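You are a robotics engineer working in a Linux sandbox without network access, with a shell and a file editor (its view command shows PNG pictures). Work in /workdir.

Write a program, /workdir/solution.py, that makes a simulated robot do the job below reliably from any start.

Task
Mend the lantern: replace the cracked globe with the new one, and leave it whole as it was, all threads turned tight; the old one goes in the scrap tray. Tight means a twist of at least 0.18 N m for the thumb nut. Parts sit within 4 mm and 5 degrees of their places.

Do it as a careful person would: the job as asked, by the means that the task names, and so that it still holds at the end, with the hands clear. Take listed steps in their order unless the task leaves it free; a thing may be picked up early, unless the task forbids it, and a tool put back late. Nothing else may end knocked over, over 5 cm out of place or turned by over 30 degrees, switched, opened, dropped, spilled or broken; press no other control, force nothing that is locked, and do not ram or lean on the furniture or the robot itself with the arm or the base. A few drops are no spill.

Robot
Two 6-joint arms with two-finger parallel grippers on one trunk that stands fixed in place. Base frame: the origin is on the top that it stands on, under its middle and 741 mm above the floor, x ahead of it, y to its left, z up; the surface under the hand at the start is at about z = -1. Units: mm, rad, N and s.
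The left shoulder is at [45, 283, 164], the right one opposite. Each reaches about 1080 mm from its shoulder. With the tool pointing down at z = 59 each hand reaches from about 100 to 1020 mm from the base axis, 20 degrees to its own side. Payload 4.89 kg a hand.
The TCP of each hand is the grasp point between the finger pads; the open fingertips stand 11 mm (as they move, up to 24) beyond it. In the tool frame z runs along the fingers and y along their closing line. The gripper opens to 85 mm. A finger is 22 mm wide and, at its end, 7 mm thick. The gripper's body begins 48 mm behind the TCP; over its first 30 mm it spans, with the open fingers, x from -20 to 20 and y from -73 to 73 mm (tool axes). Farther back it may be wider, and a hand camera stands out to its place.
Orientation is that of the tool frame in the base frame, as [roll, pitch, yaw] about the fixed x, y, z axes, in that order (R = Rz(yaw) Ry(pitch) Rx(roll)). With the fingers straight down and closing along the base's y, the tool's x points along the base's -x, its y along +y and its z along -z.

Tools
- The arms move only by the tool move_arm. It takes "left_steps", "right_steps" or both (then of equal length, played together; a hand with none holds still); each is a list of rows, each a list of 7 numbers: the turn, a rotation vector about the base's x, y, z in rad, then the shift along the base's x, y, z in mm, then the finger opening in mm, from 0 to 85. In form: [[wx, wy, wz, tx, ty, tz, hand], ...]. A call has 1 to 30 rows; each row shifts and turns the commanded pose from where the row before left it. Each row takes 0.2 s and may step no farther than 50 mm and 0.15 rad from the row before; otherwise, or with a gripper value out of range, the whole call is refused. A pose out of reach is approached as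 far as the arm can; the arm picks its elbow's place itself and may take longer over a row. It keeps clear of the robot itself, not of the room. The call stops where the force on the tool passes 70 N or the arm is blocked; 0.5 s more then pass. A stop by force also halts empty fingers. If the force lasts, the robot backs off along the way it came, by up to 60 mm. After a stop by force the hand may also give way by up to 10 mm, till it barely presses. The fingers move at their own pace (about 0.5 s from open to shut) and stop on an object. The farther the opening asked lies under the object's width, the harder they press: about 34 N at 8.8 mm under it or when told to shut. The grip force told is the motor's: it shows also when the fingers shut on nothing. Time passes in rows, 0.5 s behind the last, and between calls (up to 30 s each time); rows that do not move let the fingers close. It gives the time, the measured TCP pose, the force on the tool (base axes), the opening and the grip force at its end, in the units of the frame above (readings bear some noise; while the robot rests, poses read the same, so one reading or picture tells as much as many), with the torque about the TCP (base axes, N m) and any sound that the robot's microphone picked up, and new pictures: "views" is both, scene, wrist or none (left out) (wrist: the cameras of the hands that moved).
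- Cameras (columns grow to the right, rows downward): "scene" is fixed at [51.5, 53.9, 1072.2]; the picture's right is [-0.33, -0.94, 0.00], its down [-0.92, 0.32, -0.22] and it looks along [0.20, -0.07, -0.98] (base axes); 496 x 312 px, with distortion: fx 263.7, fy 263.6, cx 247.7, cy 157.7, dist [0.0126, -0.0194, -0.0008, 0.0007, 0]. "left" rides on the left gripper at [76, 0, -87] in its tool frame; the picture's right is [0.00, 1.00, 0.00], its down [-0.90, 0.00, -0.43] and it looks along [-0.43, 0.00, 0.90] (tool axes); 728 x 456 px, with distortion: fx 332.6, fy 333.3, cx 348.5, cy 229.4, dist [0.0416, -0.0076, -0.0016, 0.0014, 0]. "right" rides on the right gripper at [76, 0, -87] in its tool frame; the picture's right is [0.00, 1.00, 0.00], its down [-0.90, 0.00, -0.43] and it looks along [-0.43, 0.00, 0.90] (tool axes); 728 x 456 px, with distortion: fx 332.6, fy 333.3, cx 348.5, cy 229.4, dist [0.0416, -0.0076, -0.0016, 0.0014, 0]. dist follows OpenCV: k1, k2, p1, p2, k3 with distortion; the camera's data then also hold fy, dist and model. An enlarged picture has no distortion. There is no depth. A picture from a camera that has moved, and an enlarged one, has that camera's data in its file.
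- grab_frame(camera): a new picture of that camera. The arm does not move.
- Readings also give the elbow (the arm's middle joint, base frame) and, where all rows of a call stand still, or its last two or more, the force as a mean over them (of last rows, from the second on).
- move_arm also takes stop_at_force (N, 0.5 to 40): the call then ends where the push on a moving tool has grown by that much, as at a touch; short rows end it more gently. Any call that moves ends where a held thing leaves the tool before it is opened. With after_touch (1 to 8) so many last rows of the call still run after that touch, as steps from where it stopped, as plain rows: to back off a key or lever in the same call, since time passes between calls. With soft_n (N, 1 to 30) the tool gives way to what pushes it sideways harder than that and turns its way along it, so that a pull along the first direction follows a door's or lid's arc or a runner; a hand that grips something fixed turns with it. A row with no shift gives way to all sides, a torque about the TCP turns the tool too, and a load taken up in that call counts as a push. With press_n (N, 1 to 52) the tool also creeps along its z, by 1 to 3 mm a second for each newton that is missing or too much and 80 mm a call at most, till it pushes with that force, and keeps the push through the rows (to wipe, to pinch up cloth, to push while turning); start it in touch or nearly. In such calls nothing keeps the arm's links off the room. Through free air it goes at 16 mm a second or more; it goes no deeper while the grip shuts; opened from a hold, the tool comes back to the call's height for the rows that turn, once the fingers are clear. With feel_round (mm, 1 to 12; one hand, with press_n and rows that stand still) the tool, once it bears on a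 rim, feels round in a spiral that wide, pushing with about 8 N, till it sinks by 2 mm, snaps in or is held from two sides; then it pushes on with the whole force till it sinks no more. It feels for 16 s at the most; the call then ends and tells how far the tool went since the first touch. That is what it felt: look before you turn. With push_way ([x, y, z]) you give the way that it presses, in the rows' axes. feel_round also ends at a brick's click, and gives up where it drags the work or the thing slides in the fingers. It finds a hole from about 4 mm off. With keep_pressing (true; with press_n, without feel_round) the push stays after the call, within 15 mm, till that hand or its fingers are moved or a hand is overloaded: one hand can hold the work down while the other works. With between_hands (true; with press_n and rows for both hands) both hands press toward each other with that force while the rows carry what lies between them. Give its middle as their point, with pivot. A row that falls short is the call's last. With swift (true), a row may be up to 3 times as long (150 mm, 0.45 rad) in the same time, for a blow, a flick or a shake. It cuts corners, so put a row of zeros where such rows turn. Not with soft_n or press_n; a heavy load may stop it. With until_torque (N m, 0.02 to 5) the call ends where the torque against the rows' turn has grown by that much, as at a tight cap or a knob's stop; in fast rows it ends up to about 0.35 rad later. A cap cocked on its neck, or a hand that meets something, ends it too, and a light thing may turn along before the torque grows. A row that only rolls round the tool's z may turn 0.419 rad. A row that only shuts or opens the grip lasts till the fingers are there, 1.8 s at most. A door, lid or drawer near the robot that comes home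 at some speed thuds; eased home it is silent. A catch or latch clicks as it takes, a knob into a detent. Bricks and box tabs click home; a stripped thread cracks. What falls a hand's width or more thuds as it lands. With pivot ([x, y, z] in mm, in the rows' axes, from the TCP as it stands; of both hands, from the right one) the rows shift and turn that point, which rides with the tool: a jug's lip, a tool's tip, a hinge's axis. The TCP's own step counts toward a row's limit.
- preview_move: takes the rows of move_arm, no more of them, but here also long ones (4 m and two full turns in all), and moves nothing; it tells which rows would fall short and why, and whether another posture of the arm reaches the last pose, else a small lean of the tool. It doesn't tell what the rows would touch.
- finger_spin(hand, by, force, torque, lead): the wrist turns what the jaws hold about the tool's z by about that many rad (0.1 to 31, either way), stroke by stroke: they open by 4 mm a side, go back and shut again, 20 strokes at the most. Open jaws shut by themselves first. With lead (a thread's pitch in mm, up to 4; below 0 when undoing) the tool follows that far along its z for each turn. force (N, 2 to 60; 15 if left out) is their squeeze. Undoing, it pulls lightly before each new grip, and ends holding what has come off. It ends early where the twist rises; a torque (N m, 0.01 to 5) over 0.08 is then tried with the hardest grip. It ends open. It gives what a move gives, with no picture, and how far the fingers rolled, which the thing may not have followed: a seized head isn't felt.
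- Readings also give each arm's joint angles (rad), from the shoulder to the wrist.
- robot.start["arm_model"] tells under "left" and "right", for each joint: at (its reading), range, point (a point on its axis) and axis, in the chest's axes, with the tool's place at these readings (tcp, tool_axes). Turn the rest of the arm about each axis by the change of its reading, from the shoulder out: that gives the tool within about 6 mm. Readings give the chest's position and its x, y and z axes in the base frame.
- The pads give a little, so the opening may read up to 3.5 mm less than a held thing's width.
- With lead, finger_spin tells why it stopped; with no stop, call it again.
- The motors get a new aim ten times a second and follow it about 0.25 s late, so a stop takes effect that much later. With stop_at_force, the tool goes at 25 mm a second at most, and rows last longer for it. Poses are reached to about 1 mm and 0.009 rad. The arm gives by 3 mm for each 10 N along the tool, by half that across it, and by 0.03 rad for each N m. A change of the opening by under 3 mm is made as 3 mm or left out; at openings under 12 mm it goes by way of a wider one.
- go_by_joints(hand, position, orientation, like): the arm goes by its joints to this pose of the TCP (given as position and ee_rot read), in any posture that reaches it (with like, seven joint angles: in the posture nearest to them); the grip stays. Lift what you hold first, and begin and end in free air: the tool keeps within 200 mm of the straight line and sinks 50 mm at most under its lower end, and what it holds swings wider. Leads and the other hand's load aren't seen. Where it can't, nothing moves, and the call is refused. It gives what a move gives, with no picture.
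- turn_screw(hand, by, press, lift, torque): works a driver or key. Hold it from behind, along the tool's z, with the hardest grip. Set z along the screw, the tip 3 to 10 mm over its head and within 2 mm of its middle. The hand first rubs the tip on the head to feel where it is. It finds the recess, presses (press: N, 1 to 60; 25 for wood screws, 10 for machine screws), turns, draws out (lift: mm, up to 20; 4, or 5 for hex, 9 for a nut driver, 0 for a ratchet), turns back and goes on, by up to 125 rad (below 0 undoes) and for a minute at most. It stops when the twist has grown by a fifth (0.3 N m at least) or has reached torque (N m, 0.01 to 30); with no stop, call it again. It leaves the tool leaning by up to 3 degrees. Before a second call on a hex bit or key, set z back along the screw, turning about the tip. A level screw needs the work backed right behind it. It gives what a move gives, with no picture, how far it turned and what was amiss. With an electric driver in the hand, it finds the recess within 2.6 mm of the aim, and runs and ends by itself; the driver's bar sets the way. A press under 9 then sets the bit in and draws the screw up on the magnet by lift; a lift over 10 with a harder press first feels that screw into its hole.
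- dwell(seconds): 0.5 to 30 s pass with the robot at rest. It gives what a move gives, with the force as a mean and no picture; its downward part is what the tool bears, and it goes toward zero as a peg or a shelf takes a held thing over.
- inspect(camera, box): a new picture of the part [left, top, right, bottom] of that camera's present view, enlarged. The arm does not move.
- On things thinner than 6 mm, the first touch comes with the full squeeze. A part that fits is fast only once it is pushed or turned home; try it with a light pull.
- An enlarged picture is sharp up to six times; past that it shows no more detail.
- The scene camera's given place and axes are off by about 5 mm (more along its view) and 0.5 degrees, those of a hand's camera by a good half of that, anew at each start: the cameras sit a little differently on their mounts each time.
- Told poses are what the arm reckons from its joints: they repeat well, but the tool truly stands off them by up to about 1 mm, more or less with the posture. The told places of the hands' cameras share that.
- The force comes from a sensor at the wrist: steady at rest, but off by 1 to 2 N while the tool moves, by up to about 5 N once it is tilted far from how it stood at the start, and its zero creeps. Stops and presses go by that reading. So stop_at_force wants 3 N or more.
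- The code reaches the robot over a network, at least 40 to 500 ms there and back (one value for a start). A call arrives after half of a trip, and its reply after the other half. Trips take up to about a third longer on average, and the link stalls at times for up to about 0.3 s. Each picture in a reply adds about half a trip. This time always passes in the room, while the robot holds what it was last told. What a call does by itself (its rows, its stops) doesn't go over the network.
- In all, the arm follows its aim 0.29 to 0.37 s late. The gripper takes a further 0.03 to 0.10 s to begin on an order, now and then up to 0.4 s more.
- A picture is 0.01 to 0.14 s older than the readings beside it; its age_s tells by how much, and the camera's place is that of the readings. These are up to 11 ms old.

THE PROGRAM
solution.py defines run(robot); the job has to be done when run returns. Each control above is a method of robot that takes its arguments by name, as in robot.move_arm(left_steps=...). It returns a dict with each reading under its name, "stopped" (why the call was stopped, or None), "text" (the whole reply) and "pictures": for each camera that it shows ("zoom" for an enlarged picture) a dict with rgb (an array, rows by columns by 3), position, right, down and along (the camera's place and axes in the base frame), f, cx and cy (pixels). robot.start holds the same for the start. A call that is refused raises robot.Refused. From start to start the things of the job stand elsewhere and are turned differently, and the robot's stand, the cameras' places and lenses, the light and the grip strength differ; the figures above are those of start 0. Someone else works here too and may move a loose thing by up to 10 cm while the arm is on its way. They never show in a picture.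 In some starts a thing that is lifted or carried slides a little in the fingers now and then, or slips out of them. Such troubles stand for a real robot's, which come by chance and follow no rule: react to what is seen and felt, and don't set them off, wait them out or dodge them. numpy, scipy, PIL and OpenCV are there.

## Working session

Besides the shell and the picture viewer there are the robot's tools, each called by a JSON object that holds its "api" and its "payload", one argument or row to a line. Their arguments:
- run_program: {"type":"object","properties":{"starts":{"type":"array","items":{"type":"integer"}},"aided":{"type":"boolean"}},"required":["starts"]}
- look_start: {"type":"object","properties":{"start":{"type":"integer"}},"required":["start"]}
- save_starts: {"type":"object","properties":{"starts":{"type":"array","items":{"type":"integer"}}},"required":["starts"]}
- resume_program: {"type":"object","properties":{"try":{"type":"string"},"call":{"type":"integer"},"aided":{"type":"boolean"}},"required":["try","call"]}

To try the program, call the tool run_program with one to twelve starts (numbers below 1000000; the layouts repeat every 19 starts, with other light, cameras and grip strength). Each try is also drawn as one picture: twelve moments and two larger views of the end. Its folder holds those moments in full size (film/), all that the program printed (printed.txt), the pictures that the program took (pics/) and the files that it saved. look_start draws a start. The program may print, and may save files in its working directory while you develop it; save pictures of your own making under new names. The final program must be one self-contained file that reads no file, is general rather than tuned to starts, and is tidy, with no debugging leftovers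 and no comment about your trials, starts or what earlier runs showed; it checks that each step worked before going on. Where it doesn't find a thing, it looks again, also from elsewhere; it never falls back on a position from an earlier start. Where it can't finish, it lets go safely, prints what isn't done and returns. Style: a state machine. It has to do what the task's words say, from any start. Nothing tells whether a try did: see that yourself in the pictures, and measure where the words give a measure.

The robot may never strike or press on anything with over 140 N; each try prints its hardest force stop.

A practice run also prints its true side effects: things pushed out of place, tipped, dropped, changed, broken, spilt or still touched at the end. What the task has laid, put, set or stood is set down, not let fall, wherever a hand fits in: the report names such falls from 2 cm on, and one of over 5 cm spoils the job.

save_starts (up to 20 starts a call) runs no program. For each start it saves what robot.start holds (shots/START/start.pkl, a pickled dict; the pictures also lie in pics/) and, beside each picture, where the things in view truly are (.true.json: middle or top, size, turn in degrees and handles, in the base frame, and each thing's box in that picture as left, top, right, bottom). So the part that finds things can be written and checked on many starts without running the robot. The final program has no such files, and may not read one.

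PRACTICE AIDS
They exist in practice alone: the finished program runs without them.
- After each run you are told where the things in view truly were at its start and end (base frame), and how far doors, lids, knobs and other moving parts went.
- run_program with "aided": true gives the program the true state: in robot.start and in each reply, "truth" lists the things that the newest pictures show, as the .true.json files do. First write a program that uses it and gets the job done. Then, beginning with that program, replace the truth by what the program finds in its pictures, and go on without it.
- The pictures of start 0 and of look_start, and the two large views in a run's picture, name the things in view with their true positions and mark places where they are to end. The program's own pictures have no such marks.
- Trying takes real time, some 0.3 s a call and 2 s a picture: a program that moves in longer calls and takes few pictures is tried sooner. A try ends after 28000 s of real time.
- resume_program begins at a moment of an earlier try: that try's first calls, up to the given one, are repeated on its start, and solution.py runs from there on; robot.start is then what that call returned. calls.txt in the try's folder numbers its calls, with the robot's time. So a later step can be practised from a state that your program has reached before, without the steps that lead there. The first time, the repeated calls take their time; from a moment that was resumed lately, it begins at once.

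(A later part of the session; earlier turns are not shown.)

```bash
cd /workdir; sed -n 860,1160p main.py
```

```text
        bench, views = self.bench, []
        for arm in reversed(self.arms):
            self.engage(arm)
            arm.go(*arm.gate)
            views.append(arm.look())
        middle = bench.over(WORK_MIDDLE)
        for x, y, yaw in ((290, 0, 0), (340, -100, -1.2), (340, 140, 1.0)):
            self.arm.go(np.array([x, y, 510]), yaw, -0.2)
            views.append(self.arm.look())
            bench.lantern, score = best_match(views[-3:], lantern_shape(bench.stack), middle, 500, 2.0)
            bench.tray = find_panel(views, TRAY, middle, 450)
            if score > 0.35 and bench.tray:
                break
        if not bench.tray:
            raise Failure("the scrap tray was not found")
        bench.leaflet = find_panel(views, LEAFLET, middle, 450)
        bench.loose[NEW_GLOBE] = best_match(views, NEW_GLOBE.shape, middle, 500, 2.0, [(bench.lantern, 80)])[0]
        for view in views:
            bench.note_bare_wood(view)
        return State.CALIBRATE

    def calibrate(self):
        """Feel the lantern's height, and learn from views all round it how each camera sits on its hand."""
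        bench = self.bench
        for arm in self.arms:
            if arm.calibrated:
                continue
            self.engage(arm)
            heading = arm.heading(bench.lantern)
            if not arm.reaches((bench.over(bench.lantern, TRAVEL), heading, 0), (bench.seat(NUT), heading, 0)):
                continue
            arm.go(bench.over(bench.lantern, TRAVEL + 30), heading)
            view = arm.look(bench.seat(HOOD), 160)
            bench.lantern, score = best_match([view], lantern_shape(bench.stack), bench.over(bench.lantern), 120, 2.0)
            if score < 0.3:
                raise Setback("the lantern is not where it seemed to be")
            if not any(other.calibrated for other in self.arms):
                self.feel_level()
            views = []
            for height, roll, beyond in ((245, 0, 0), (245, -2.4, 0), (320, -2.4, STAND_OFF), (320, -0.8, 0),
                                         (320, 0.8, STAND_OFF), (320, 2.4, 0), (245, 2.4, 0)):
                pose = bench.over(bench.lantern, height) + beyond * ahead(heading + roll), heading + roll, 0
                if arm.reaches(pose):
                    arm.go(*pose)
                    views.append(arm.look(bench.over(bench.lantern, 170), 65))
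            mount, bench.lantern, misfit = solve_mount(views, bench.over(bench.lantern))
            if misfit > 0.7:
                raise Setback("the views of the lantern do not agree")
            arm.mount, arm.calibrated = mount, True
        if not any(arm.calibrated for arm in self.arms):
            raise Setback("no hand reaches the lantern")
        return State.DECIDE

    def decide(self):
        """Choose the next part and where it goes."""
        stack = self.bench.stack
        if OLD_GLOBE in stack or self.bench.fallen:
            self.part = stack[-1]
            self.goal = Goal.TRAY if self.part is OLD_GLOBE else Goal.TABLE
        elif not self.scrapped():
            self.part, self.goal = OLD_GLOBE, Goal.TRAY
        elif not self.nut_tight:
            self.part, self.goal = (NEW_GLOBE, HOOD, NUT, NUT)[len(stack)], Goal.LANTERN
        else:
            return State.INSPECT
        return State.APPROACH

    def approach(self):
        """Bring a suitable hand over the part and see that it is still there."""
        bench, part = self.bench, self.part
        expected, (lean, toward) = bench.place(part), bench.lean(part)
        if not self.plan_grasp():
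            print(f"No hand gets at the {part.name} where it seems to be.")
            self.set_in_tray |= part is OLD_GLOBE and bench.in_tray(expected, 20)
            return State.SEARCH
        self.arm.opening = 85
        self.hover(expected)
        if part not in bench.stack:
            if not self.sight_part(part, expected, 40):
                return State.SEARCH
        elif not self.lantern_in_place():
            self.find_lantern()
            return State.DECIDE
        swing = wrap(2 * (bench.lean(part)[1] - toward)) / 2
        self.yaw += swing
        if apart(bench.place(part), expected) > 12 or abs(bench.lean(part)[0] - lean) > 0.25 or abs(swing) > 0.15:
            return State.DECIDE
        return State.TIP if part is HOOD and lean == np.pi else State.GRASP

    def tip(self):
        """The hood stands on its cap, where no finger gets at it: push its brim down so that it lies on its side."""
        arm, place, outward = self.arm, self.bench.loose[HOOD], -ahead(self.yaw)
        arm.opening = 0
        arm.go(place + 48 * outward + 115 * UP, self.yaw)
        if arm.feel_down(place[2] + HOOD.height + tip_reach(0) + 2):
            raise Setback("the hand met something on the way down to the hood")
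        arm.play([np.r_[0, 0, 0, 1.3 * outward - 2 * UP]] * 15, stop_at_force=6)
        arm.rise_to(self.bench.level + TRAVEL)
        arm.open(85)
        return State.DECIDE if self.sight_part(HOOD, place + 20 * outward, 40) else State.SEARCH

    def grasp(self):
        """Lower the open fingers round the part, centre them on it and shut them."""
        arm, bench, part, tilt = self.arm, self.bench, self.part, self.stance.tilt
        point = grip_point(part, bench.place(part), self.yaw, self.stance)
        if part is HOOD and self.stance.lean > QUARTER:
            point += 25 * ahead(self.yaw)       # past the brim, which overhangs the cap
        arm.opening = part.opening
        if tilt:
            arm.go(bench.over(point, TRAVEL), self.yaw, tilt)
        arm.go(np.r_[point[:2], max(point[2] + 40, bench.level + 115)], self.yaw, tilt)
        if arm.feel_down(point[2], force=6):
            raise Setback(f"the hand met something on the way down to the {part.name}")
        self.grip(bench.place(part))
        if part is NUT and part in bench.stack:
            if self.goal is Goal.LANTERN:
                return State.SCREW
            if self.nut_threaded:
                return State.UNSCREW
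        return State.LIFT

    def unscrew(self):
        """Turn the nut back, stroke by stroke, until a light pull takes it along."""
        arm, bench = self.arm, self.bench
        for _ in range(14):
            stroke = arm.heading(arm.point) + ROLL - arm.yaw
            if bench.nut_rise < 0.5:
                # Bearing down keeps the lantern from turning while the nut breaks loose.
                arm.shift(-2)
                arm.roll(0.8, sweep=0.06)
                arm.roll(stroke - 0.8, rise=PITCH * stroke / (2 * np.pi))
                arm.shift(2)
            else:
                arm.roll(stroke, rise=PITCH * stroke / (2 * np.pi))
            bench.nut_rise = min(bench.nut_rise + PITCH * stroke / (2 * np.pi), THREAD)
            if bench.nut_rise == THREAD and not arm.shift(4, count=8, stop_at_force=3):
                self.nut_threaded = False
                return State.LIFT
            self.regrip_nut(-ROLL)
        raise Failure("the thumb nut does not come off")

    def lift(self):
        """Draw the part straight up, clear of everything."""
        arm, bench, part = self.arm, self.bench, self.part
        bench.take_off_lantern(part, arm.load_place)
        # Slowly and by feel while the fingers are beside the rod, which they would seize if the part slipped.
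        beside_rod = bench.level + LANTERN_TOP + tip_reach(0) - arm.point[2]
        rise = max(beside_rod if apart(arm.point, bench.lantern) < 25 else 0, 16)
        if arm.shift(rise, count=int(rise / 5), stop_at_force=7):
            raise Setback(f"the {part.name} is caught")
        arm.rise_to(self.carrying_height())
        return State.TURN_UP

    def turn_up(self):
        """Turn a part that had toppled toward the upright, if the grip allows; the hand tilts as it carries it."""
        arm, part, (tilt, lean, _) = self.arm, self.part, self.stance
        if lean and self.stance == righting(lean):
            turn = min(lean, QUARTER)
            to_foot = -to_middle(part, lean - turn)[2] * leaning(self.yaw, turn)
            arm.hold = arm.hold + (to_middle(part, lean) + to_foot) @ arm.axes
            self.stance = Stance(tilt + turn, lean - turn)
        return State.CARRY

    def carry(self):
        """Take the part to its goal; look past it at the lantern or the tray, in case they have moved."""
        arm, bench, part = self.arm, self.bench, self.part
        self.plan_delivery()
        expected = self.target
        if self.goal is not Goal.TABLE:
            lookout = (expected if self.goal is Goal.LANTERN else bench.tray[0]) + STAND_OFF * ahead(self.yaw)
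            # Where the hand could sink that low, the robot's body leaves room for the part as well.
            roomy = arm.reaches(*((bench.over(lookout, z), self.yaw, self.stance.tilt) for z in (TRAVEL + 30, 150)))
            self.carry_to(lookout if roomy else expected, 50 if part is HOOD else 0)
        if self.goal is Goal.LANTERN:
            if not self.lantern_in_place():
                self.find_lantern()
            self.target = bench.seat(part)
        elif self.goal is Goal.TRAY:
            middle = bench.tray[0]
            bench.tray = find_panel([arm.look_past_load(expected, 240)], TRAY, middle, 130) or bench.tray
            self.target = expected + bench.tray[0] - middle
        if apart(self.target, expected) > 15:
            return State.CARRY
        self.carry_to(self.tcp_for(self.target))
        return State.FIT if self.goal is Goal.LANTERN else State.SET_DOWN

    def set_down(self):
        """Lower the part until the table or the tray bears it."""
        arm = self.arm
        point = self.tcp_for(self.target)
        arm.go(point + 90 * UP, self.yaw, self.stance.tilt)
        if not arm.feel_down(point[2] - 8):
            raise Setback(f"nothing bears the {self.part.name}")
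        leeway = 22 if self.bench.lean(self.part)[0] else 10
        if arm.point[2] > point[2] + leeway:
            arm.check_hold()
            if arm.load_place[2] > self.target[2] + leeway:
                raise Setback(f"something is in the way under the {self.part.name}")
        return State.LET_GO

    def fit(self):
        """Lower the part over the rod onto its seat, giving way sideways where it catches."""
        arm, part = self.arm, self.part
        arm.check_hold()
        arm.go(self.tcp_for(self.bench.over(self.target, LANTERN_TOP + 14)), self.yaw)
        for attempt in range(4):
            touched = arm.feel_down(self.tcp_for(self.target)[2] - 5)
            if arm.load_place[2] > self.target[2] + 2:
                arm.check_hold()
            if touched and abs(arm.load_place[2] - self.target[2]) < 2.5:
                self.bench.put_on_lantern(part)
                return State.SCREW if part is NUT else State.LET_GO
            if not touched:
                break
            if part is NUT and attempt:
                arm.shift(0, count=5, press_n=8, feel_round=4)
            else:
                arm.shift(0, count=10, press_n=7, soft_n=1)
            arm.shift(3)
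        self.goal = Goal.TABLE
        raise Setback(f"the {part.name} does not go onto its seat")

    def let_go(self):
        """Open the fingers, draw back and see that the part stands where it was put."""
        arm, bench, part = self.arm, self.bench, self.part
        arm.open(part.opening)
        arm.rise_to(bench.level + TRAVEL)
        if part in bench.stack:
            view = arm.look(self.target + part.height / 2 * UP, part.radius + 40)
            return State.SEARCH if locate(view, part.shape, self.target, 6) is None else State.DECIDE
        bench.loose[part] = self.target
        if part is OLD_GLOBE:
            self.set_in_tray = self.goal is Goal.TRAY
        if self.stance.tilt:
            self.hover(self.target)
        return State.DECIDE if self.sight_part(part, self.target, 20) else State.SEARCH

    def screw(self):
        """Run the nut down, stroke by stroke, until it meets the hood."""
        arm, bench = self.arm, self.bench
        self.nut_threaded = True
        for _ in range(12):
            first = arm.yaw
            stroke = arm.heading(arm.point) - ROLL - first
            arm.shift(-2)
            met = arm.roll(stroke, sweep=0.2, rise=PITCH * stroke / (2 * np.pi), until_torque=0.12)
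            bench.nut_rise = max(bench.nut_rise + PITCH * (arm.yaw - first) / (2 * np.pi), 0)
            self.regrip_nut(ROLL)
            if met and arm.load_place[2] < bench.level + NUT.seat + 1.5:
                return State.TIGHTEN
        raise Failure("the thumb nut does not run down its thread")

    def tighten(self):
        """Turn the nut on in small steps until it withstands well over the twist asked for."""
        arm = self.arm
        zero, twists = arm.read("torque")[2], [0.0, 0.0]
        arm.shift(-2)
        zero = (zero + arm.read("torque")[2]) / 2
        while len(twists) < 30 and np.mean(twists[-3:]) < 1.6 * TIGHT:
            arm.roll(-0.04)
            twists.append(arm.read("torque")[2] - zero)
        held = np.median(twists[-3:])
        if held < 1.1 * TIGHT:
            self.regrip_nut(ROLL)
            return State.SCREW
        print(f"The thumb nut withstands {held:.2f} N m.")
        arm.open(NUT.opening)
        self.nut_tight, self.bench.nut_rise = True, 0.0
        arm.rise_to(self.bench.level + TRAVEL)
        return State.DECIDE

    def search(self):
        """Take stock anew: the lantern, the tray, the part in question and the other loose parts."""
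        bench, part = self.bench, self.part
        if not (part is NUT and self.nut_threaded):
            bench.take_off_lantern(part, bench.over(bench.place(part)))
        over_lantern = part in bench.loose and apart(bench.loose[part], bench.lantern) < 120
        self.find_lantern()
        if over_lantern:
            self.look_on_lantern(part)
        self.find_tray()
        for loose in sorted(bench.loose, key=lambda other: other is part):
            self.find_part(loose)
        return State.DECIDE

    def recover(self):
        """Draw back from a setback. A part that is still held is set aside, unless its goal has just moved."""
        arm, bench = self.arm, self.bench
        if arm and arm.load and arm.load not in bench.stack:
            arm.rise_to(self.carrying_height())
            lantern = bench.lantern
            if not self.stance.tilt:
                self.find_lantern()
            if self.goal is Goal.TABLE and self.target is not None:
                bench.note_blocked(self.target)
            if apart(lantern, bench.lantern) < 3:
                self.goal = Goal.TABLE
            return State.TURN_UP
        if arm:
            arm.open(arm.load.opening if arm.load else arm.opening)
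            arm.rise_to(bench.level + TRAVEL)
```

```bash
cd /workdir; sed -n 1160,1460p main.py
```

```text
            arm.rise_to(bench.level + TRAVEL)
            arm.open(85)
        return State.SEARCH if self.part else State.SURVEY

    def inspect(self):
        """See that the lantern is whole and the old globe in the tray, and take the hands away."""
        bench = self.bench
        self.find_lantern()
        view = self.arm.look(bench.seat(HOOD), 70)
        if locate(view, lantern_shape(bench.stack), bench.over(bench.lantern), 4) is None:
            raise Failure("the lantern does not look whole")
        self.find_tray()
        self.find_part(OLD_GLOBE)
        if not self.scrapped():
            return State.DECIDE
        self.rest()
        print("Done: the lantern has its new globe and the cracked one is in the scrap tray.")
        return State.DONE

    # ---- finding

    def lookouts(self, near):
        """Put a camera over that place, turned this way and that, then all over the table; yields what it faces."""
        bench = self.bench
        afar = sorted(((x, y) for x in (110, 330, 550) for y in range(-520, 521, 260)), key=lambda xy: apart(xy, near))
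        for centre, roll in [(near, 0), (near, -2.1), (near, 2.1)] + [(xy, None) for xy in afar]:
            centre = bench.over(centre)
            if not self.arm or not self.arm.load and centre[1] * np.sign(self.arm.base[1]) < -300:
                self.engage(min(self.arms, key=lambda arm: apart(arm.base, centre)))
            arm = self.arm
            for share in (0, 0.25, 0.5, 0.75, 1):
                point = bench.over(centre + share * (WORK_MIDDLE - centre), LOOKOUT)
                heading = arm.heading(point)
                toward = np.arctan2(*(centre - WORK_MIDDLE)[1::-1])
                yaw = heading + (np.clip(wrap(toward - heading), -2.4, 2.4) if roll is None else roll)
                pose = point + (STAND_OFF if arm.load else 0) * ahead(yaw), yaw, 0
                if apart(point, WORK_MIDDLE) < 320 and point[0] < 480 and arm.reaches(pose):
                    arm.go(*pose)
                    yield centre
                    break

    def sight_lantern(self, guess, shape):
        """Take the lantern's exact place from where the hand is, by the rod's tip if that shows."""
        bench = self.bench
        view = self.arm.look_past_load(bench.over(guess, 110 if shape == BURNER else 170), 75)
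        place = locate(view, shape, bench.over(guess), 25, least=0.3)
        if place is None:
            return False
        tip = None if NUT in bench.stack else locate(view, ROD_TIP, bench.over(place), 3.5, step=0.3, least=0.3)
        bench.lantern = place if tip is None else tip
        return True

    def lantern_in_place(self):
        return self.sight_lantern(self.bench.lantern, lantern_shape(self.bench.stack[:2]))

    def find_lantern(self):
        """Find the lantern, whether the hood is on it or not."""
        for centre in self.lookouts(self.bench.lantern):
            view = self.arm.look_past_load(centre + 100 * UP, 200)
            tries = [(*best_match([view], shape, centre, 240, 2.0), shape) for shape in (BURNER, lantern_shape([HOOD]))]
            guess, score, shape = max(tries, key=lambda found: found[1])
            if score > 0.25 and self.sight_lantern(guess, shape):
                return
        raise Failure("the lantern was not found")

    def find_tray(self):
        for centre in self.lookouts(self.bench.tray[0]):
            tray = find_panel([self.arm.look(centre, 240)], TRAY, centre, 160)
            if tray:
                self.bench.tray = tray
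                return
        raise Failure("the scrap tray was not found")

    def sight_part(self, part, guess, reach):
        """Take, from where the hand is, the exact place of a loose part near the guess and how it lies."""
        bench = self.bench
        guess = bench.over(guess, TRAY_FLOOR * bench.in_tray(guess, 0))
        view = self.arm.look(guess + part.height / 2 * UP, part.radius + reach + 20)
        found = find_loose(view, part, guess, reach)
        if found:
            bench.loose[part], *bench.leans[part] = found
        return bool(found)

    def find_part(self, part):
        """Find a loose part on the table or in the tray."""
        bench = self.bench
        for number, centre in enumerate(self.lookouts(bench.loose[part])):
            if number == 0 and self.sight_part(part, centre, 25):
                return
            view = self.arm.look(centre, 190)
            bench.hide_known(view, part)
            for shape in (part.shape, BRIM_ON_TOP) if part is HOOD else (part.shape,):
                guess, score = best_match([view], shape, centre, 260, 1.3)
                if score > 0.15 and self.sight_part(part, guess, 10):
                    return
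            score, (guess, *_) = find_toppled(view, part, part.lying, centre, 260)
            if score > 0.15 and self.sight_part(part, guess, 0.7 * part.radius):
                return
        raise Failure(f"the {part.name} was not found")

    def look_on_lantern(self, part):
        """See whether the part has dropped onto the lantern; from aslant, so that no ring below is taken for it."""
        arm, bench = self.arm, self.bench
        seat = bench.seat(part)
        for roll in (0, -1.2, 1.2, -2.4, 2.4):
            yaw = arm.heading(seat) + roll
            pose = bench.over(seat, TRAVEL) - STAND_OFF * ahead(yaw), yaw, 0
            if arm.reaches(pose):
                arm.go(*pose)
                place = locate(arm.look(seat + part.height / 2 * UP, part.radius + 35), part.shape, seat, 14, (0, 4, 8), 3)
                if place is not None:
                    bench.put_on_lantern(part)
                    bench.fallen[part] = place - seat
                return

    # ---- planning

    def plan_grasp(self):
        """Choose hand, yaw and tilt. A part that no hand takes straight to its goal goes by way of the table."""
        bench, part = self.bench, self.part
        place, (lean, toward) = bench.place(part), bench.lean(part)
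        roll = (ROLL if self.goal is Goal.LANTERN else -ROLL) if part is NUT and part in bench.stack else None
        arms = sorted(self.arms, key=lambda arm: (arm is not self.arm, apart(arm.base, place)))
        choice = None
        stances = [Stance()] if part in bench.stack else stances_for(part, lean)
        skews = (0, -0.4, 0.4) if lean == QUARTER else (0,)
        for margin, skew, stance, arm in product((MARGIN, MARGIN - 8), skews, stances, arms):
            self.engage(arm)
            among = toward + skew + turns_for(part, stance) if 0 < lean < np.pi else None
            yaw = self.choose_yaw(place, [stance], roll, among, margin)
            if yaw is None:
                continue
            by_table = self.goal is Goal.TABLE or lean or (stance.tilt and self.goal is Goal.LANTERN)
            if not by_table and self.way_to_goal(stance):
                self.yaw, self.stance = yaw, stance
                return True
            choice = choice or (arm, yaw, stance)
            if by_table:
                break
        if choice:
            arm, self.yaw, self.stance = choice
            self.engage(arm)
            self.goal = Goal.TABLE
        return bool(choice)

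    def way_to_goal(self, stance, roll=None):
        """A place and a yaw at which this hand can put the part on the lantern or in the tray, or None."""
        for place in [self.bench.seat(self.part)] if self.goal is Goal.LANTERN else self.bench.tray_spots():
            yaw = self.choose_yaw(place, [stance], roll)
            if yaw is not None:
                return place, yaw
        return None

    def plan_delivery(self):
        """Choose the place and the yaw at which the held part is put down."""
        arm, part, stance = self.arm, self.part, self.stance
        if self.goal is not Goal.TABLE:
            as_it_was = arm.yaw - sum(each.turned[part] for each in self.arms)
            rolls = {NUT: ROLL, HOOD: wrap(as_it_was - arm.heading(self.bench.lantern))}
            way = self.way_to_goal(stance, rolls.get(part))
            if way:
                self.target, self.yaw = way
                return
            self.goal = Goal.TABLE
        stances = [stance, righting(stance.lean)] if stance.lean > 1 and not stance.by_ends else [stance]
        for self.target in self.bench.free_spots(part, [arm] if OLD_GLOBE in self.bench.stack else self.arms):
            self.yaw = self.choose_yaw(self.target, stances)
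            if self.yaw is not None:
                return
        raise Failure(f"there is no room to set the {part.name} down")

    def choose_yaw(self, place, stances, roll=None, among=None, margin=MARGIN):
        """A yaw, near that roll, at which the hand gets at the part in that place in all these stances, or None."""
        arm, bench, part = self.arm, self.bench, self.part
        heading = arm.heading(place)
        wish = np.clip(arm.yaw - heading, -2.4, 2.4) if roll is None else np.clip(roll, -ROLL, ROLL)
        options = []
        for yaw in heading + (np.r_[wish, np.linspace(-2.6, 2.6, 21)] if among is None else wrap(among - heading)):
            poses = [(grip_point(part, place, yaw, stance), yaw, stance.tilt) for stance in stances]
            balls = np.vstack([arm.balls(*pose, part.opening) for pose in poses])
            if apart(place, bench.lantern) < 20:
                balls = balls[apart(balls, place) > 60]
            room = bench.clearance(balls, part)
            if room > margin:
                options.append((3 * abs(yaw - heading - wish) - min(room, 25), yaw, poses))
        for _, yaw, poses in sorted(options, key=lambda option: option[0]):
            if arm.reaches(*((end, yaw, tilt) for point, _, tilt in poses
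                             for end in (bench.over(point, TRAVEL), point - 8 * UP))):
                return yaw
        return None

    def tcp_for(self, place):
        """Where the TCP has to be for the held part to stand at that place."""
        return place - pointing(self.yaw, self.stance.tilt).apply(self.arm.hold)

    def carrying_height(self, over=LANTERN_TOP):
        """The TCP's height at which the held part passes over things of that height."""
        return self.bench.level + over + 28 + self.part.grip

    def scrapped(self):
        return self.set_in_tray and self.bench.in_tray(self.bench.loose[OLD_GLOBE], 20)

    # ---- shared steps

    def rest(self):
        """Send the working arm to its place aloft."""
        if self.arm and not self.arm.resting:
            self.arm.rise_to(self.bench.level + TRAVEL)
            self.arm.opening = 85
            self.arm.go(*self.arm.gate)
            self.arm.go(*self.arm.rest_pose)
        self.arm = None

    def engage(self, arm):
        if arm is not self.arm:
            self.rest()
            self.arm = arm

    def hover(self, place):
        """Hold the hand over the place, pointing straight down if it can."""
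        level = self.bench.over(place, TRAVEL), self.yaw, 0
        tilted = self.bench.over(grip_point(self.part, place, self.yaw, self.stance), TRAVEL), self.yaw, self.stance.tilt
        self.arm.go(*(level if self.stance.tilt and self.arm.reaches(level) else tilted))

    def carry_to(self, point, higher=0):
        """Bring the loaded hand over that point, clear of all that stands on the way."""
        arm = self.arm
        z = self.carrying_height(max(self.bench.highest_between(arm.point, point, self.part), LANTERN_TOP + higher))
        arm.rise_to(z)
        arm.go(np.r_[point[:2], z], self.yaw, self.stance.tilt)

    def feel_level(self):
        """Touch the top of the nut with shut fingers to learn the table's height."""
        arm, bench = self.arm, self.bench
        arm.opening = 0
        arm.go(bench.over(bench.lantern, LANTERN_TOP + 55))
        if not arm.feel_down(bench.level + LANTERN_TOP + tip_reach(0) - 15):
            raise Setback("the fingers did not meet the top of the lantern")
        level = arm.point[2] - tip_reach(0) - LANTERN_TOP + 0.3
        if abs(level - bench.level) > 14:
            raise Setback("the fingers met something over the lantern")
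        bench.level = level
        bench.loose[NEW_GLOBE] = bench.over(bench.loose[NEW_GLOBE])
        arm.shift(16)
        arm.open(85)

    def grip(self, guess):
        """Centre the lowered fingers on the part as the camera sees it, and shut them."""
        arm, part, loose = self.arm, self.part, self.bench.loose
        on_thread = part is NUT and part in self.bench.stack
        place = guess
        if not self.stance.lean:
            view = arm.look_between_fingers(part, guess)
            rises, slack = (range(-8, 9, 2), 5) if on_thread or part in self.bench.fallen else ((0,), 0.3)
            place = locate(view, part.shape, guess, 9, rises, slack)
            if place is None:
                raise Setback(f"the {part.name} is not between the fingers")
            if part in GLOBES and loose.keys() >= GLOBES and is_sooty(view, place) != (part is OLD_GLOBE):
                loose[OLD_GLOBE], loose[NEW_GLOBE] = loose[NEW_GLOBE], loose[OLD_GLOBE]
                raise Setback(f"the globe between the fingers is not the {part.name}")
        point = grip_point(part, place, arm.yaw, self.stance) + on_thread * UP
        if np.linalg.norm(point - arm.point) > 0.5:
            arm.go(point, arm.yaw, self.stance.tilt)
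        if not arm.take(part, place, self.stance):
            raise Setback(f"the fingers did not get hold of the {part.name}")

    def regrip_nut(self, roll):
        """Let go of the nut, roll the wrist back and grip it anew."""
        arm = self.arm
        place = arm.load_place
        arm.open(NUT.opening)
        yaw = arm.heading(place) + roll
        arm.roll(yaw - arm.yaw)
        arm.go(grip_point(NUT, place, yaw, Stance()) + UP, yaw)
        self.grip(place)

    def give_up(self, failure):
        """Set down what is held, take the hands away and tell what is left to do."""
        arm, stack = self.arm, self.bench.stack
        try:
            if arm and arm.load:
                if arm.load not in stack:
                    arm.feel_down(arm.point[2] - arm.load_place[2] + self.bench.level - 5)
                arm.open(arm.load.opening)
            self.rest()
        except (Setback, self.robot.Refused) as setback:
            print(f"The hand could not be taken away: {setback}.")
        left = [f"the {part.name} is not on the lantern" for part in (NEW_GLOBE, HOOD, NUT) if part not in stack]
        left += [] if self.scrapped() else ["the cracked globe is not in the scrap tray"]
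        left += [] if self.nut_tight else ["the thumb nut has not been tightened"]
        print(f"Not finished, as {failure}: {'; '.join(left) or 'the result is unchecked'}.")


def run(robot):
    Job(robot).run()
```

```bash
cd /workdir; ls runs | tail -5; ls runs/033* ; cat lg.sh; cat sm.sh
```

```text
032_start1
033_start14
033_start17
033_start4
033_start5
runs/033_start14:
aim.txt
calls.txt
film
film.png
log.txt
pics
printed.txt
solution.py
v001.pkl
v002.pkl
v003.pkl
v004.pkl
v005.pkl
v006.pkl
v007.pkl
v008.pkl
v009.pkl
v010.pkl
v011.pkl
v012.pkl
v013.pkl
v014.pkl
v015.pkl
v016.pkl
v017.pkl
v018.pkl
v019.pkl
v020.pkl
v021.pkl
v022.pkl
v023.pkl
v024.pkl
v025.pkl
v026.pkl
v027.pkl
v028.pkl
v029.pkl
v030.pkl
v031.pkl
v032.pkl
v033.pkl
v034.pkl
v035.pkl
v036.pkl
v037.pkl
v038.pkl
v039.pkl
v040.pkl
v041.pkl
v042.pkl
v043.pkl
v044.pkl
v045.pkl
v046.pkl
v047.pkl
v048.pkl
v049.pkl
v050.pkl
v051.pkl
v052.pkl
v053.pkl
v054.pkl
v055.pkl
v056.pkl
v057.pkl
v058.pkl
v059.pkl
v060.pkl
v061.pkl
v062.pkl
v063.pkl
v064.pkl
v065.pkl
v066.pkl
v067.pkl
v068.pkl
v069.pkl
v070.pkl
v071.pkl
v072.pkl
v073.pkl
v074.pkl
v075.pkl
v076.pkl
v077.pkl
v078.pkl
v079.pkl
v080.pkl
v081.pkl
v082.pkl
v083.pkl
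v084.pkl
v085.pkl
v086.pkl
v087.pkl
v088.pkl
v089.pkl
v090.pkl
v091.pkl
v092.pkl
v093.pkl
v094.pkl
v095.pkl
v096.pkl
v097.pkl
v098.pkl
v099.pkl
v100.pkl
v101.pkl
v102.pkl
v103.pkl
v104.pkl
v105.pkl
v106.pkl
v107.pkl
v108.pkl
v109.pkl
v110.pkl
v111.pkl
v112.pkl
v113.pkl
v114.pkl
v115.pkl
v116.pkl
v117.pkl
v118.pkl
v119.pkl
v120.pkl
v121.pkl
v122.pkl
v123.pkl
v124.pkl
v125.pkl
v126.pkl
v127.pkl
v128.pkl
v129.pkl
v130.pkl
v131.pkl
v132.pkl
v133.pkl
v134.pkl
v135.pkl
v136.pkl
v137.pkl
v138.pkl
v139.pkl
v140.pkl
v141.pkl
v142.pkl
v143.pkl
v144.pkl
v145.pkl
v146.pkl
v147.pkl
v148.pkl
v149.pkl
v150.pkl
v151.pkl
v152.pkl
v153.pkl
v154.pkl
v155.pkl
v156.pkl
v157.pkl
v158.pkl
v159.pkl
v160.pkl
v161.pkl
v162.pkl
v163.pkl
v164.pkl
v165.pkl
v166.pkl
v167.pkl
v168.pkl
v169.pkl
v170.pkl
v171.pkl
v172.pkl
v173.pkl
v174.pkl
v175.pkl
v176.pkl
v177.pkl
v178.pkl
v179.pkl
v180.pkl
v181.pkl
v182.pkl
v183.pkl
v184.pkl
v185.pkl
v186.pkl
v187.pkl
v188.pkl
v189.pkl
v190.pkl
v191.pkl
v192.pkl
v193.pkl
v194.pkl
v195.pkl
v196.pkl
v197.pkl
v198.pkl
v199.pkl
v200.pkl
v201.pkl
v202.pkl
v203.pkl
v204.pkl
v205.pkl
v206.pkl
v207.pkl
v208.pkl
v209.pkl
v210.pkl
v211.pkl
v212.pkl
v213.pkl
v214.pkl
v215.pkl
v216.pkl
v217.pkl
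v218.pkl
v219.pkl
v220.pkl
v221.pkl
v222.pkl
v223.pkl
v224.pkl
v225.pkl
v226.pkl
v227.pkl
v228.pkl
v229.pkl
v230.pkl
v231.pkl
v232.pkl
v233.pkl
v234.pkl
v235.pkl
v236.pkl
v237.pkl
v238.pkl
v239.pkl
v240.pkl
v241.pkl
v242.pkl
v243.pkl
v244.pkl
v245.pkl
v246.pkl
v247.pkl
v248.pkl
v249.pkl
v250.pkl
v251.pkl
v252.pkl
v253.pkl
v254.pkl
v255.pkl
v256.pkl
v257.pkl
v258.pkl
v259.pkl
v260.pkl
v261.pkl
v262.pkl
v263.pkl
v264.pkl
v265.pkl
v266.pkl
v267.pkl
v268.pkl
v269.pkl
v270.pkl
v271.pkl
v272.pkl
v273.pkl
v274.pkl
v275.pkl
v276.pkl
v277.pkl
v278.pkl
v279.pkl
v280.pkl
v281.pkl
v282.pkl
v283.pkl
v284.pkl
v285.pkl
v286.pkl
v287.pkl
v288.pkl
v289.pkl
v290.pkl
v291.pkl
v292.pkl
v293.pkl
v294.pkl
v295.pkl
v296.pkl
v297.pkl
v298.pkl
v299.pkl
v300.pkl
v301.pkl
v302.pkl
v303.pkl
v304.pkl
v305.pkl
v306.pkl
v307.pkl
v308.pkl
v309.pkl
v310.pkl
v311.pkl
v312.pkl
v313.pkl
v314.pkl
v315.pkl
v316.pkl
v317.pkl
v318.pkl
v319.pkl
v320.pkl
v321.pkl

runs/033_start17:
aim.txt
calls.txt
film
film.png
log.txt
pics
printed.txt
solution.py
v001.pkl
v002.pkl
v003.pkl
v004.pkl
v005.pkl
v006.pkl
v007.pkl
v008.pkl
v009.pkl
v010.pkl
v011.pkl
v012.pkl
v013.pkl
v014.pkl
v015.pkl
v016.pkl
v017.pkl
v018.pkl
v019.pkl
v020.pkl
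v021.pkl
v022.pkl
v023.pkl
v024.pkl
v025.pkl
v026.pkl
v027.pkl
v028.pkl
v029.pkl
v030.pkl
v031.pkl
v032.pkl
v033.pkl
v034.pkl
v035.pkl
v036.pkl
v037.pkl
v038.pkl
v039.pkl
v040.pkl
v041.pkl
v042.pkl
v043.pkl
v044.pkl
v045.pkl
v046.pkl
v047.pkl
v048.pkl
v049.pkl
v050.pkl
v051.pkl
v052.pkl
v053.pkl
v054.pkl
v055.pkl
v056.pkl
v057.pkl
v058.pkl
v059.pkl
v060.pkl
v061.pkl
v062.pkl
v063.pkl
v064.pkl
v065.pkl
v066.pkl
v067.pkl
v068.pkl
v069.pkl
v070.pkl
v071.pkl
v072.pkl
v073.pkl
v074.pkl
v075.pkl
v076.pkl
v077.pkl
v078.pkl
v079.pkl
v080.pkl
v081.pkl
v082.pkl
v083.pkl
v084.pkl
v085.pkl
v086.pkl
v087.pkl
v088.pkl
v089.pkl
v090.pkl
v091.pkl
v092.pkl
v093.pkl
v094.pkl
v095.pkl
v096.pkl
v097.pkl
v098.pkl
v099.pkl
v100.pkl
v101.pkl
v102.pkl
v103.pkl
v104.pkl
v105.pkl
v106.pkl
v107.pkl
v108.pkl
v109.pkl
v110.pkl
v111.pkl
v112.pkl
v113.pkl
v114.pkl
v115.pkl
v116.pkl
v117.pkl
v118.pkl
v119.pkl
v120.pkl
v121.pkl
v122.pkl
v123.pkl
v124.pkl
v125.pkl
v126.pkl
v127.pkl
v128.pkl
v129.pkl
v130.pkl
v131.pkl
v132.pkl
v133.pkl
v134.pkl
v135.pkl
v136.pkl
v137.pkl
v138.pkl
v139.pkl
v140.pkl
v141.pkl
v142.pkl
v143.pkl
v144.pkl
v145.pkl
v146.pkl
v147.pkl
v148.pkl
v149.pkl
v150.pkl
v151.pkl
v152.pkl
v153.pkl
v154.pkl
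v155.pkl
v156.pkl
v157.pkl
v158.pkl
v159.pkl
v160.pkl
v161.pkl
v162.pkl
v163.pkl
v164.pkl
v165.pkl
v166.pkl
v167.pkl
v168.pkl
v169.pkl
v170.pkl
v171.pkl
v172.pkl
v173.pkl
v174.pkl
v175.pkl
v176.pkl
v177.pkl
v178.pkl
v179.pkl
v180.pkl
v181.pkl
v182.pkl
v183.pkl
v184.pkl
v185.pkl
v186.pkl
v187.pkl
v188.pkl
v189.pkl
v190.pkl
v191.pkl
v192.pkl
v193.pkl
v194.pkl
v195.pkl
v196.pkl
v197.pkl
v198.pkl
v199.pkl
v200.pkl
v201.pkl
v202.pkl
v203.pkl
v204.pkl
v205.pkl
v206.pkl
v207.pkl
v208.pkl
v209.pkl
v210.pkl
v211.pkl
v212.pkl
v213.pkl
v214.pkl
v215.pkl
v216.pkl
v217.pkl
v218.pkl
v219.pkl
v220.pkl
v221.pkl
v222.pkl
v223.pkl
v224.pkl
v225.pkl
v226.pkl
v227.pkl
v228.pkl
v229.pkl
v230.pkl
v231.pkl
v232.pkl
v233.pkl
v234.pkl
v235.pkl
v236.pkl
v237.pkl
v238.pkl
v239.pkl
v240.pkl
v241.pkl
v242.pkl
v243.pkl
v244.pkl
v245.pkl
v246.pkl

runs/033_start4:
aim.txt
calls.txt
film
film.png
log.txt
pics
printed.txt
solution.py
v001.pkl
v002.pkl
v003.pkl
v004.pkl
v005.pkl
v006.pkl
v007.pkl
v008.pkl
v009.pkl
v010.pkl
v011.pkl
v012.pkl
v013.pkl
v014.pkl
v015.pkl
v016.pkl
v017.pkl
v018.pkl
v019.pkl
v020.pkl
v021.pkl
v022.pkl
v023.pkl
v024.pkl
v025.pkl
v026.pkl
v027.pkl
v028.pkl
v029.pkl
v030.pkl
v031.pkl
v032.pkl
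v033.pkl
v034.pkl
v035.pkl
v036.pkl
v037.pkl
v038.pkl
v039.pkl
v040.pkl
v041.pkl
v042.pkl
v043.pkl
v044.pkl
v045.pkl
v046.pkl
v047.pkl
v048.pkl
v049.pkl
v050.pkl
v051.pkl
v052.pkl
v053.pkl
v054.pkl
v055.pkl
v056.pkl
v057.pkl
v058.pkl
v059.pkl
v060.pkl
v061.pkl
v062.pkl
v063.pkl
v064.pkl
v065.pkl
v066.pkl
v067.pkl
v068.pkl
v069.pkl
v070.pkl
v071.pkl
v072.pkl
v073.pkl
v074.pkl
v075.pkl
v076.pkl
v077.pkl
v078.pkl
v079.pkl
v080.pkl
v081.pkl
v082.pkl
v083.pkl
v084.pkl
v085.pkl
v086.pkl
v087.pkl
v088.pkl
v089.pkl
v090.pkl
v091.pkl
v092.pkl
v093.pkl
v094.pkl
v095.pkl
v096.pkl
v097.pkl
v098.pkl
v099.pkl
v100.pkl
v101.pkl
v102.pkl
v103.pkl
v104.pkl
v105.pkl
v106.pkl
v107.pkl
v108.pkl
v109.pkl
v110.pkl
v111.pkl
v112.pkl
v113.pkl
v114.pkl
v115.pkl
v116.pkl
v117.pkl
v118.pkl
v119.pkl
v120.pkl
v121.pkl
v122.pkl
v123.pkl
v124.pkl
v125.pkl
v126.pkl
v127.pkl
v128.pkl
v129.pkl
v130.pkl
v131.pkl
v132.pkl
v133.pkl
v134.pkl
v135.pkl
v136.pkl
v137.pkl
v138.pkl
v139.pkl
v140.pkl
v141.pkl
v142.pkl
v143.pkl
v144.pkl
v145.pkl
v146.pkl
v147.pkl
v148.pkl
v149.pkl
v150.pkl
v151.pkl
v152.pkl
v153.pkl
v154.pkl
v155.pkl
v156.pkl
v157.pkl
v158.pkl
v159.pkl
v160.pkl
v161.pkl
v162.pkl
v163.pkl
v164.pkl
v165.pkl
v166.pkl
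v167.pkl
v168.pkl
v169.pkl
v170.pkl
v171.pkl
v172.pkl
v173.pkl
v174.pkl
v175.pkl
v176.pkl
v177.pkl
v178.pkl
v179.pkl
v180.pkl
v181.pkl
v182.pkl
v183.pkl
v184.pkl
v185.pkl
v186.pkl
v187.pkl
v188.pkl
v189.pkl
v190.pkl
v191.pkl
v192.pkl
v193.pkl
v194.pkl
v195.pkl
v196.pkl
v197.pkl
v198.pkl
v199.pkl
v200.pkl
v201.pkl
v202.pkl
v203.pkl
v204.pkl
v205.pkl
v206.pkl
v207.pkl
v208.pkl
v209.pkl
v210.pkl
v211.pkl
v212.pkl
v213.pkl
v214.pkl
v215.pkl
v216.pkl
v217.pkl
v218.pkl
v219.pkl
v220.pkl
v221.pkl
v222.pkl
v223.pkl
v224.pkl
v225.pkl
v226.pkl
v227.pkl
v228.pkl
v229.pkl
v230.pkl
v231.pkl
v232.pkl
v233.pkl
v234.pkl
v235.pkl
v236.pkl
v237.pkl
v238.pkl
v239.pkl
v240.pkl
v241.pkl
v242.pkl
v243.pkl
v244.pkl
v245.pkl
v246.pkl
v247.pkl
v248.pkl
v249.pkl
v250.pkl
v251.pkl
v252.pkl
v253.pkl
v254.pkl
v255.pkl
v256.pkl
v257.pkl
v258.pkl
v259.pkl
v260.pkl
v261.pkl
v262.pkl
v263.pkl
v264.pkl
v265.pkl

runs/033_start5:
aim.txt
calls.txt
film
film.png
log.txt
pics
printed.txt
solution.py
v001.pkl
v002.pkl
v003.pkl
v004.pkl
v005.pkl
v006.pkl
v007.pkl
v008.pkl
v009.pkl
v010.pkl
v011.pkl
v012.pkl
v013.pkl
v014.pkl
v015.pkl
v016.pkl
v017.pkl
v018.pkl
v019.pkl
v020.pkl
v021.pkl
v022.pkl
v023.pkl
v024.pkl
v025.pkl
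v026.pkl
v027.pkl
v028.pkl
v029.pkl
v030.pkl
v031.pkl
v032.pkl
v033.pkl
v034.pkl
v035.pkl
v036.pkl
v037.pkl
v038.pkl
v039.pkl
v040.pkl
v041.pkl
v042.pkl
v043.pkl
v044.pkl
v045.pkl
v046.pkl
v047.pkl
v048.pkl
v049.pkl
v050.pkl
v051.pkl
v052.pkl
v053.pkl
v054.pkl
v055.pkl
v056.pkl
v057.pkl
v058.pkl
v059.pkl
v060.pkl
v061.pkl
v062.pkl
v063.pkl
v064.pkl
v065.pkl
v066.pkl
v067.pkl
v068.pkl
v069.pkl
v070.pkl
v071.pkl
v072.pkl
v073.pkl
v074.pkl
v075.pkl
v076.pkl
v077.pkl
v078.pkl
v079.pkl
v080.pkl
v081.pkl
v082.pkl
v083.pkl
v084.pkl
v085.pkl
v086.pkl
v087.pkl
v088.pkl
v089.pkl
v090.pkl
v091.pkl
v092.pkl
v093.pkl
v094.pkl
v095.pkl
v096.pkl
v097.pkl
v098.pkl
v099.pkl
v100.pkl
v101.pkl
v102.pkl
v103.pkl
v104.pkl
v105.pkl
v106.pkl
v107.pkl
v108.pkl
v109.pkl
v110.pkl
v111.pkl
v112.pkl
v113.pkl
v114.pkl
v115.pkl
v116.pkl
v117.pkl
v118.pkl
v119.pkl
v120.pkl
v121.pkl
v122.pkl
v123.pkl
v124.pkl
v125.pkl
v126.pkl
v127.pkl
v128.pkl
v129.pkl
v130.pkl
v131.pkl
v132.pkl
v133.pkl
v134.pkl
v135.pkl
v136.pkl
v137.pkl
v138.pkl
v139.pkl
v140.pkl
v141.pkl
v142.pkl
v143.pkl
v144.pkl
v145.pkl
v146.pkl
v147.pkl
v148.pkl
v149.pkl
v150.pkl
v151.pkl
v152.pkl
v153.pkl
v154.pkl
v155.pkl
v156.pkl
v157.pkl
v158.pkl
v159.pkl
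v160.pkl
v161.pkl
v162.pkl
v163.pkl
v164.pkl
v165.pkl
v166.pkl
v167.pkl
v168.pkl
v169.pkl
v170.pkl
v171.pkl
v172.pkl
v173.pkl
v174.pkl
v175.pkl
v176.pkl
v177.pkl
v178.pkl
v179.pkl
v180.pkl
v181.pkl
v182.pkl
v183.pkl
v184.pkl
v185.pkl
v186.pkl
v187.pkl
v188.pkl
v189.pkl
v190.pkl
v191.pkl
v192.pkl
v193.pkl
v194.pkl
v195.pkl
v196.pkl
v197.pkl
v198.pkl
v199.pkl
v200.pkl
v201.pkl
v202.pkl
v203.pkl
v204.pkl
v205.pkl
v206.pkl
v207.pkl
v208.pkl
v209.pkl
v210.pkl
v211.pkl
v212.pkl
v213.pkl
v214.pkl
v215.pkl
v216.pkl
v217.pkl
v218.pkl
v219.pkl
v220.pkl
v221.pkl
v222.pkl
v223.pkl
v224.pkl
v225.pkl
v226.pkl
v227.pkl
v228.pkl
v229.pkl
v230.pkl
v231.pkl
v232.pkl
v233.pkl
v234.pkl
v235.pkl
v236.pkl
v237.pkl
v238.pkl
v239.pkl
v240.pkl
v241.pkl
v242.pkl
v243.pkl
v244.pkl
v245.pkl
v246.pkl
v247.pkl
v248.pkl
v249.pkl
v250.pkl
v251.pkl
v252.pkl
v253.pkl
v254.pkl
v255.pkl
v256.pkl
v257.pkl
v258.pkl
v259.pkl
v260.pkl
v261.pkl
v262.pkl
v263.pkl
v264.pkl
v265.pkl
v266.pkl
v267.pkl
v268.pkl
v269.pkl
v270.pkl
v271.pkl
v272.pkl
v273.pkl
v274.pkl
v275.pkl
v276.pkl
v277.pkl
v278.pkl
v279.pkl
v280.pkl
v281.pkl
v282.pkl
v283.pkl
v284.pkl
v285.pkl
v286.pkl
v287.pkl
v288.pkl
v289.pkl
v290.pkl
v291.pkl
v292.pkl
v293.pkl
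v294.pkl
v295.pkl
v296.pkl
v297.pkl
v298.pkl
v299.pkl
v300.pkl
v301.pkl
v302.pkl
v303.pkl
v304.pkl
v305.pkl
v306.pkl
v307.pkl
v308.pkl
v309.pkl
v310.pkl
v311.pkl
v312.pkl
v313.pkl
v314.pkl
v315.pkl
v316.pkl
v317.pkl
v318.pkl
v319.pkl
v320.pkl
v321.pkl
v322.pkl
v323.pkl
v324.pkl
v325.pkl
v326.pkl
v327.pkl
v328.pkl
v329.pkl
v330.pkl
v331.pkl
v332.pkl
v333.pkl
v334.pkl
v335.pkl
v336.pkl
v337.pkl
v338.pkl
v339.pkl
v340.pkl
v341.pkl
v342.pkl
v343.pkl
v344.pkl
v345.pkl
v346.pkl
v347.pkl
v348.pkl
v349.pkl
v350.pkl
v351.pkl
v352.pkl
v353.pkl
v354.pkl
#!/bin/bash
# lg.sh run from-pattern lines [exclude-regex]
awk "/$2/{f=1} f" runs/$1/log.txt | sed 's/preview: \(.*\) hand would.*row [0-9]*: \([a-z '"'"']*\).*/preview \1 \2/' | grep -Ev "${4:-^    #}" | cut -c1-${W:-140} | uniq -c | sed 's/^ *1 //' | head -$3
#!/bin/bash
for s in "$@"; do echo "=== $s"; grep -E "INJECT|EXC|LOST|WRONG|turn_up|MOVED (scrap tray |hire|lantern leaflet|enamel)" runs/$s/log.txt | grep -v "tray inside" | uniq | cut -c1-${W:-130} | head -${N:-20}; grep "^END" runs/$s/log.txt | python3 -c "
import sys
for l in sys.stdin: print('END',[(a[:9],[int(v) for v in b],c) for a,b,c,d in eval(l[4:]) if b and a[:5] not in ('enam','scrap') and 'leaf' not in a and 'mug' not in a])"; done
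```

```bash
cd /workdir; grep -n "Setback\|Not finished\|No hand" runs/033_start4/printed.txt | cut -c1-200 | uniq -c -f1 | head -20; grep -n "#303" runs/033_start4/log.txt | head -3; ./lg.sh 033_start4 "#303" 45 "zzzz"
```

```text
298:    #303 574s r 5  [213.0, 145.5, 220.5] j-2.66 F [0.7, 0.0, -0.9] T -0.05 g 27.1 39.8  
1312:OUT thumb nut intray #303 FAIL the step 'recover' was needed too often [29.0, 125.0, 4.0] 0
    #303 574s r 5  [213.0, 145.5, 220.5] j-2.66 F [0.7, 0.0, -0.9] T -0.05 g 27.1 39.8  
  INJECT thumb nut intray 0.9 [214. 146. 222.]
    #304 576s r 3  [231.0, 134.8, 220.8] j-2.68 F [0.7, 0.1, -1.0] T -0.05 g 85.2 0.1  thud
STATE recover thumb nut TABLE right #305 580s
    #306 581s r 1  [231.0, 134.8, 220.8] j-2.68 F [0.9, 0.0, -1.1] T -0.06 g 85.2 0.1  
    #307 582s r 3  [231.1, 134.2, 296.6] j-2.68 F [0.9, 0.7, -0.3] T 0.01 g 85.2 0.1  
    #308 584s r 1  [231.1, 134.2, 296.2] j-2.68 F [0.8, 0.5, -0.5] T -0.01 g 85.2 0.0  
STATE search thumb nut TABLE right #308 584s
  LOST ('thumb nut', [29.0, 125.0, 4.0], 0)
    #310 589s r 22  [273.4, -41.7, 416.5] j-0.00 F [-1.5, 0.6, -0.3] T -0.03 g 85.2 0.1  
  LOC v065 search lantern score 0.73 support 1.00  [273.8 -42.7  -3.5] err [ 0.8 -0.7  0. ]
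  LOC v065 search rod score 0.48 support 0.83  [273.8 -42.4  -3.3] err [ 0.8 -0.4  0.2]
    #314 593s r 6  [213.3, 146.6, 416.3] j0.00 F [0.5, 0.4, 0.5] T -0.01 g 85.2 0.0  
    #317 597s r 10  [220.2, -256.2, 415.9] j-0.01 F [-0.9, 1.0, -0.2] T -0.02 g 85.2 0.1  
  LOC v067 search new globe score 0.81 support 0.97  [ 220.4 -255.7   -3.3] err [ 0.4 -0.7  0.2]
    #320 602s r 10  [230.3, 134.4, 415.8] j0.00 F [-0.3, 0.5, 0.5] T -0.02 g 85.2 0.1  
  LOC v068 search thumb nut score 0.13 support 0.19 NONE [253.3 117.1   0.7] err [224.3  -7.9   4.7]
  TOPPLED v068 thumb nut reach 25 score 0.00 yaw 0 err [202.    9.8] tilt (0, 71.0)
  LOC v070 search thumb nut score 0.88 support 1.00  [ 29.5 124.4  -3.3] err [ 0.5 -0.6  0.7]
STATE approach thumb nut TABLE right #323 602s
     22     preview right the arm would meet the robot's body
    #346 616s r 13  [214.7, -310.8, 659.7] j-0.15 F [-0.6, 0.9, 0.6] T -0.02 g 85.2 0.1  
    #347 619s r 8  [60.3, -204.4, 689.9] j0.01 F [-0.3, 0.8, -0.4] T -0.02 g 85.2 0.0  
    #349 623s l 18  [75.5, 165.7, 379.4] j0.27 F [-0.7, -1.2, 0.7] T -0.02 g 85.2 0.1 ): the arm was blocked; the commanded pose 
  EXC Setback('the left arm was stopped on its way')
  PRINT Setback: the left arm was stopped on its way.
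STATE recover thumb nut TABLE left #349 623s
    #350 625s l 1  [75.4, 165.5, 379.4] j0.27 F [-0.8, -1.6, 0.6] T -0.02 g 85.2 0.1  
    #351 626s l 1  [75.4, 165.5, 379.4] j0.27 F [-0.9, -1.6, 0.6] T -0.02 g 85.2 0.0  
STATE search thumb nut TABLE left #351 626s
  LOST ('thumb nut', [29.0, 125.0, 4.0], 0)
    #353 629s l 8  [273.4, -43.0, 416.3] j0.00 F [-0.6, -1.1, 0.2] T -0.02 g 85.2 0.0  
  LOC v072 search lantern score 0.74 support 1.00  [273.5 -42.3  -3.4] err [ 0.5 -0.3  0.1]
  LOC v072 search rod score 0.62 support 0.94  [273.2 -41.8  -3.3] err [0.2 0.2 0.2]
    #357 633s l 6  [213.4, 146.3, 416.3] j-0.00 F [-0.7, -1.7, 0.4] T -0.02 g 85.2 0.0  
    #360 637s l 10  [219.5, -255.5, 415.9] j0.00 F [-0.1, -1.1, 0.5] T -0.02 g 85.2 0.1  
  LOC v074 search new globe score 0.76 support 1.00  [ 220.2 -255.    -3.3] err [0.2 0.  0.2]
    #363 641s l 11  [29.0, 124.8, 416.6] j-0.00 F [-0.7, -1.5, 0.7] T -0.02 g 85.2 0.1  
  LOC v075 search thumb nut score 0.81 support 1.00  [ 29.1 124.3  -3.3] err [ 0.1 -0.7  0.7]
STATE approach thumb nut TABLE left #364 641s
    #366 644s l 4  [29.5, 124.2, 347.6] j-0.00 F [-0.1, -1.7, 0.8] T -0.03 g 85.2 0.0 : the arm was blocked; the commanded pose  
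  EXC Setback('the left arm was stopped on its way')
  PRINT Setback: the left arm was stopped on its way.
STATE recover thumb nut TABLE left #366 644s
    #367 645s l 1  [29.5, 124.2, 347.6] j-0.00 F [-0.8, -1.5, 0.8] T -0.02 g 85.2 0.1  
```

```bash
cd /workdir; grep -n "^349\|^ *349" runs/033_start4/calls.txt | cut -c1-600; grep -c "blocked" runs/0[23]*/log.txt | grep -v ":0"; ls runs/033_start4/film; grep -n "blocked" runs/033_start4/log.txt | cut -c1-250 | head -20
```

```text
349:349 623.4 s move_arm
runs/020_start7/log.txt:1
runs/033_start4/log.txt:13
00_0s.png
01_50s.png
02_108s.png
03_208s.png
04_325s.png
05_505s.png
06_729s.png
07_898s.png
08_1109s.png
09_1439s.png
10_1772s.png
11_2088s.png
342:    #349 623s l 18  [75.5, 165.7, 379.4] j0.27 F [-0.7, -1.2, 0.7] T -0.02 g 85.2 0.1 ): the arm was blocked; the commanded pose 
359:    #366 644s l 4  [29.5, 124.2, 347.6] j-0.00 F [-0.1, -1.7, 0.8] T -0.03 g 85.2 0.0 : the arm was blocked; the commanded pose  
376:    #383 666s l 4  [31.3, 111.4, 346.2] j0.01 F [-0.5, -0.9, 0.8] T -0.01 g 85.2 0.0 : the arm was blocked; the commanded pose  
393:    #400 686s l 4  [30.2, 123.1, 335.8] j0.01 F [-0.5, -1.1, 0.7] T -0.01 g 85.2 0.0 : the arm was blocked; the commanded pose  
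410:    #417 708s l 4  [30.9, 112.3, 345.6] j0.01 F [-1.0, -0.5, 0.6] T -0.01 g 85.2 0.0 : the arm was blocked; the commanded pose  
427:    #434 728s l 4  [29.4, 123.6, 343.9] j-0.00 F [-1.1, -0.4, 1.1] T 0.0 g 85.2 0.2 : the arm was blocked; the commanded pose  
444:    #451 749s l 4  [29.7, 123.3, 329.7] j0.00 F [-1.0, -1.2, 1.3] T -0.01 g 85.2 0.1 : the arm was blocked; the commanded pose  
461:    #468 770s l 4  [29.5, 124.0, 341.8] j-0.00 F [-0.8, -1.4, 1.3] T -0.02 g 85.2 0.2 : the arm was blocked; the commanded pose  
478:    #485 790s l 4  [29.1, 123.7, 334.1] j0.01 F [-1.1, -1.3, 1.4] T -0.02 g 85.2 0.0 : the arm was blocked; the commanded pose  
495:    #502 811s l 4  [29.9, 123.6, 345.7] j0.00 F [-1.0, -1.0, 1.2] T -0.03 g 85.2 0.1 : the arm was blocked; the commanded pose  
512:    #519 831s l 4  [29.8, 123.3, 334.7] j0.00 F [-0.9, -0.7, 0.8] T -0.02 g 85.2 0.1 : the arm was blocked; the commanded pose  
529:    #536 852s l 4  [29.9, 123.8, 339.7] j0.00 F [-0.8, -0.6, 1.1] T -0.02 g 85.2 0.0 : the arm was blocked; the commanded pose  
532:    #537 853s l 11  [33.1, 125.5, 343.2] j0.01 F [-1.3, -0.7, 0.7] T -0.02 g 85.2 0.1 : the arm was blocked; the commanded pose  
```

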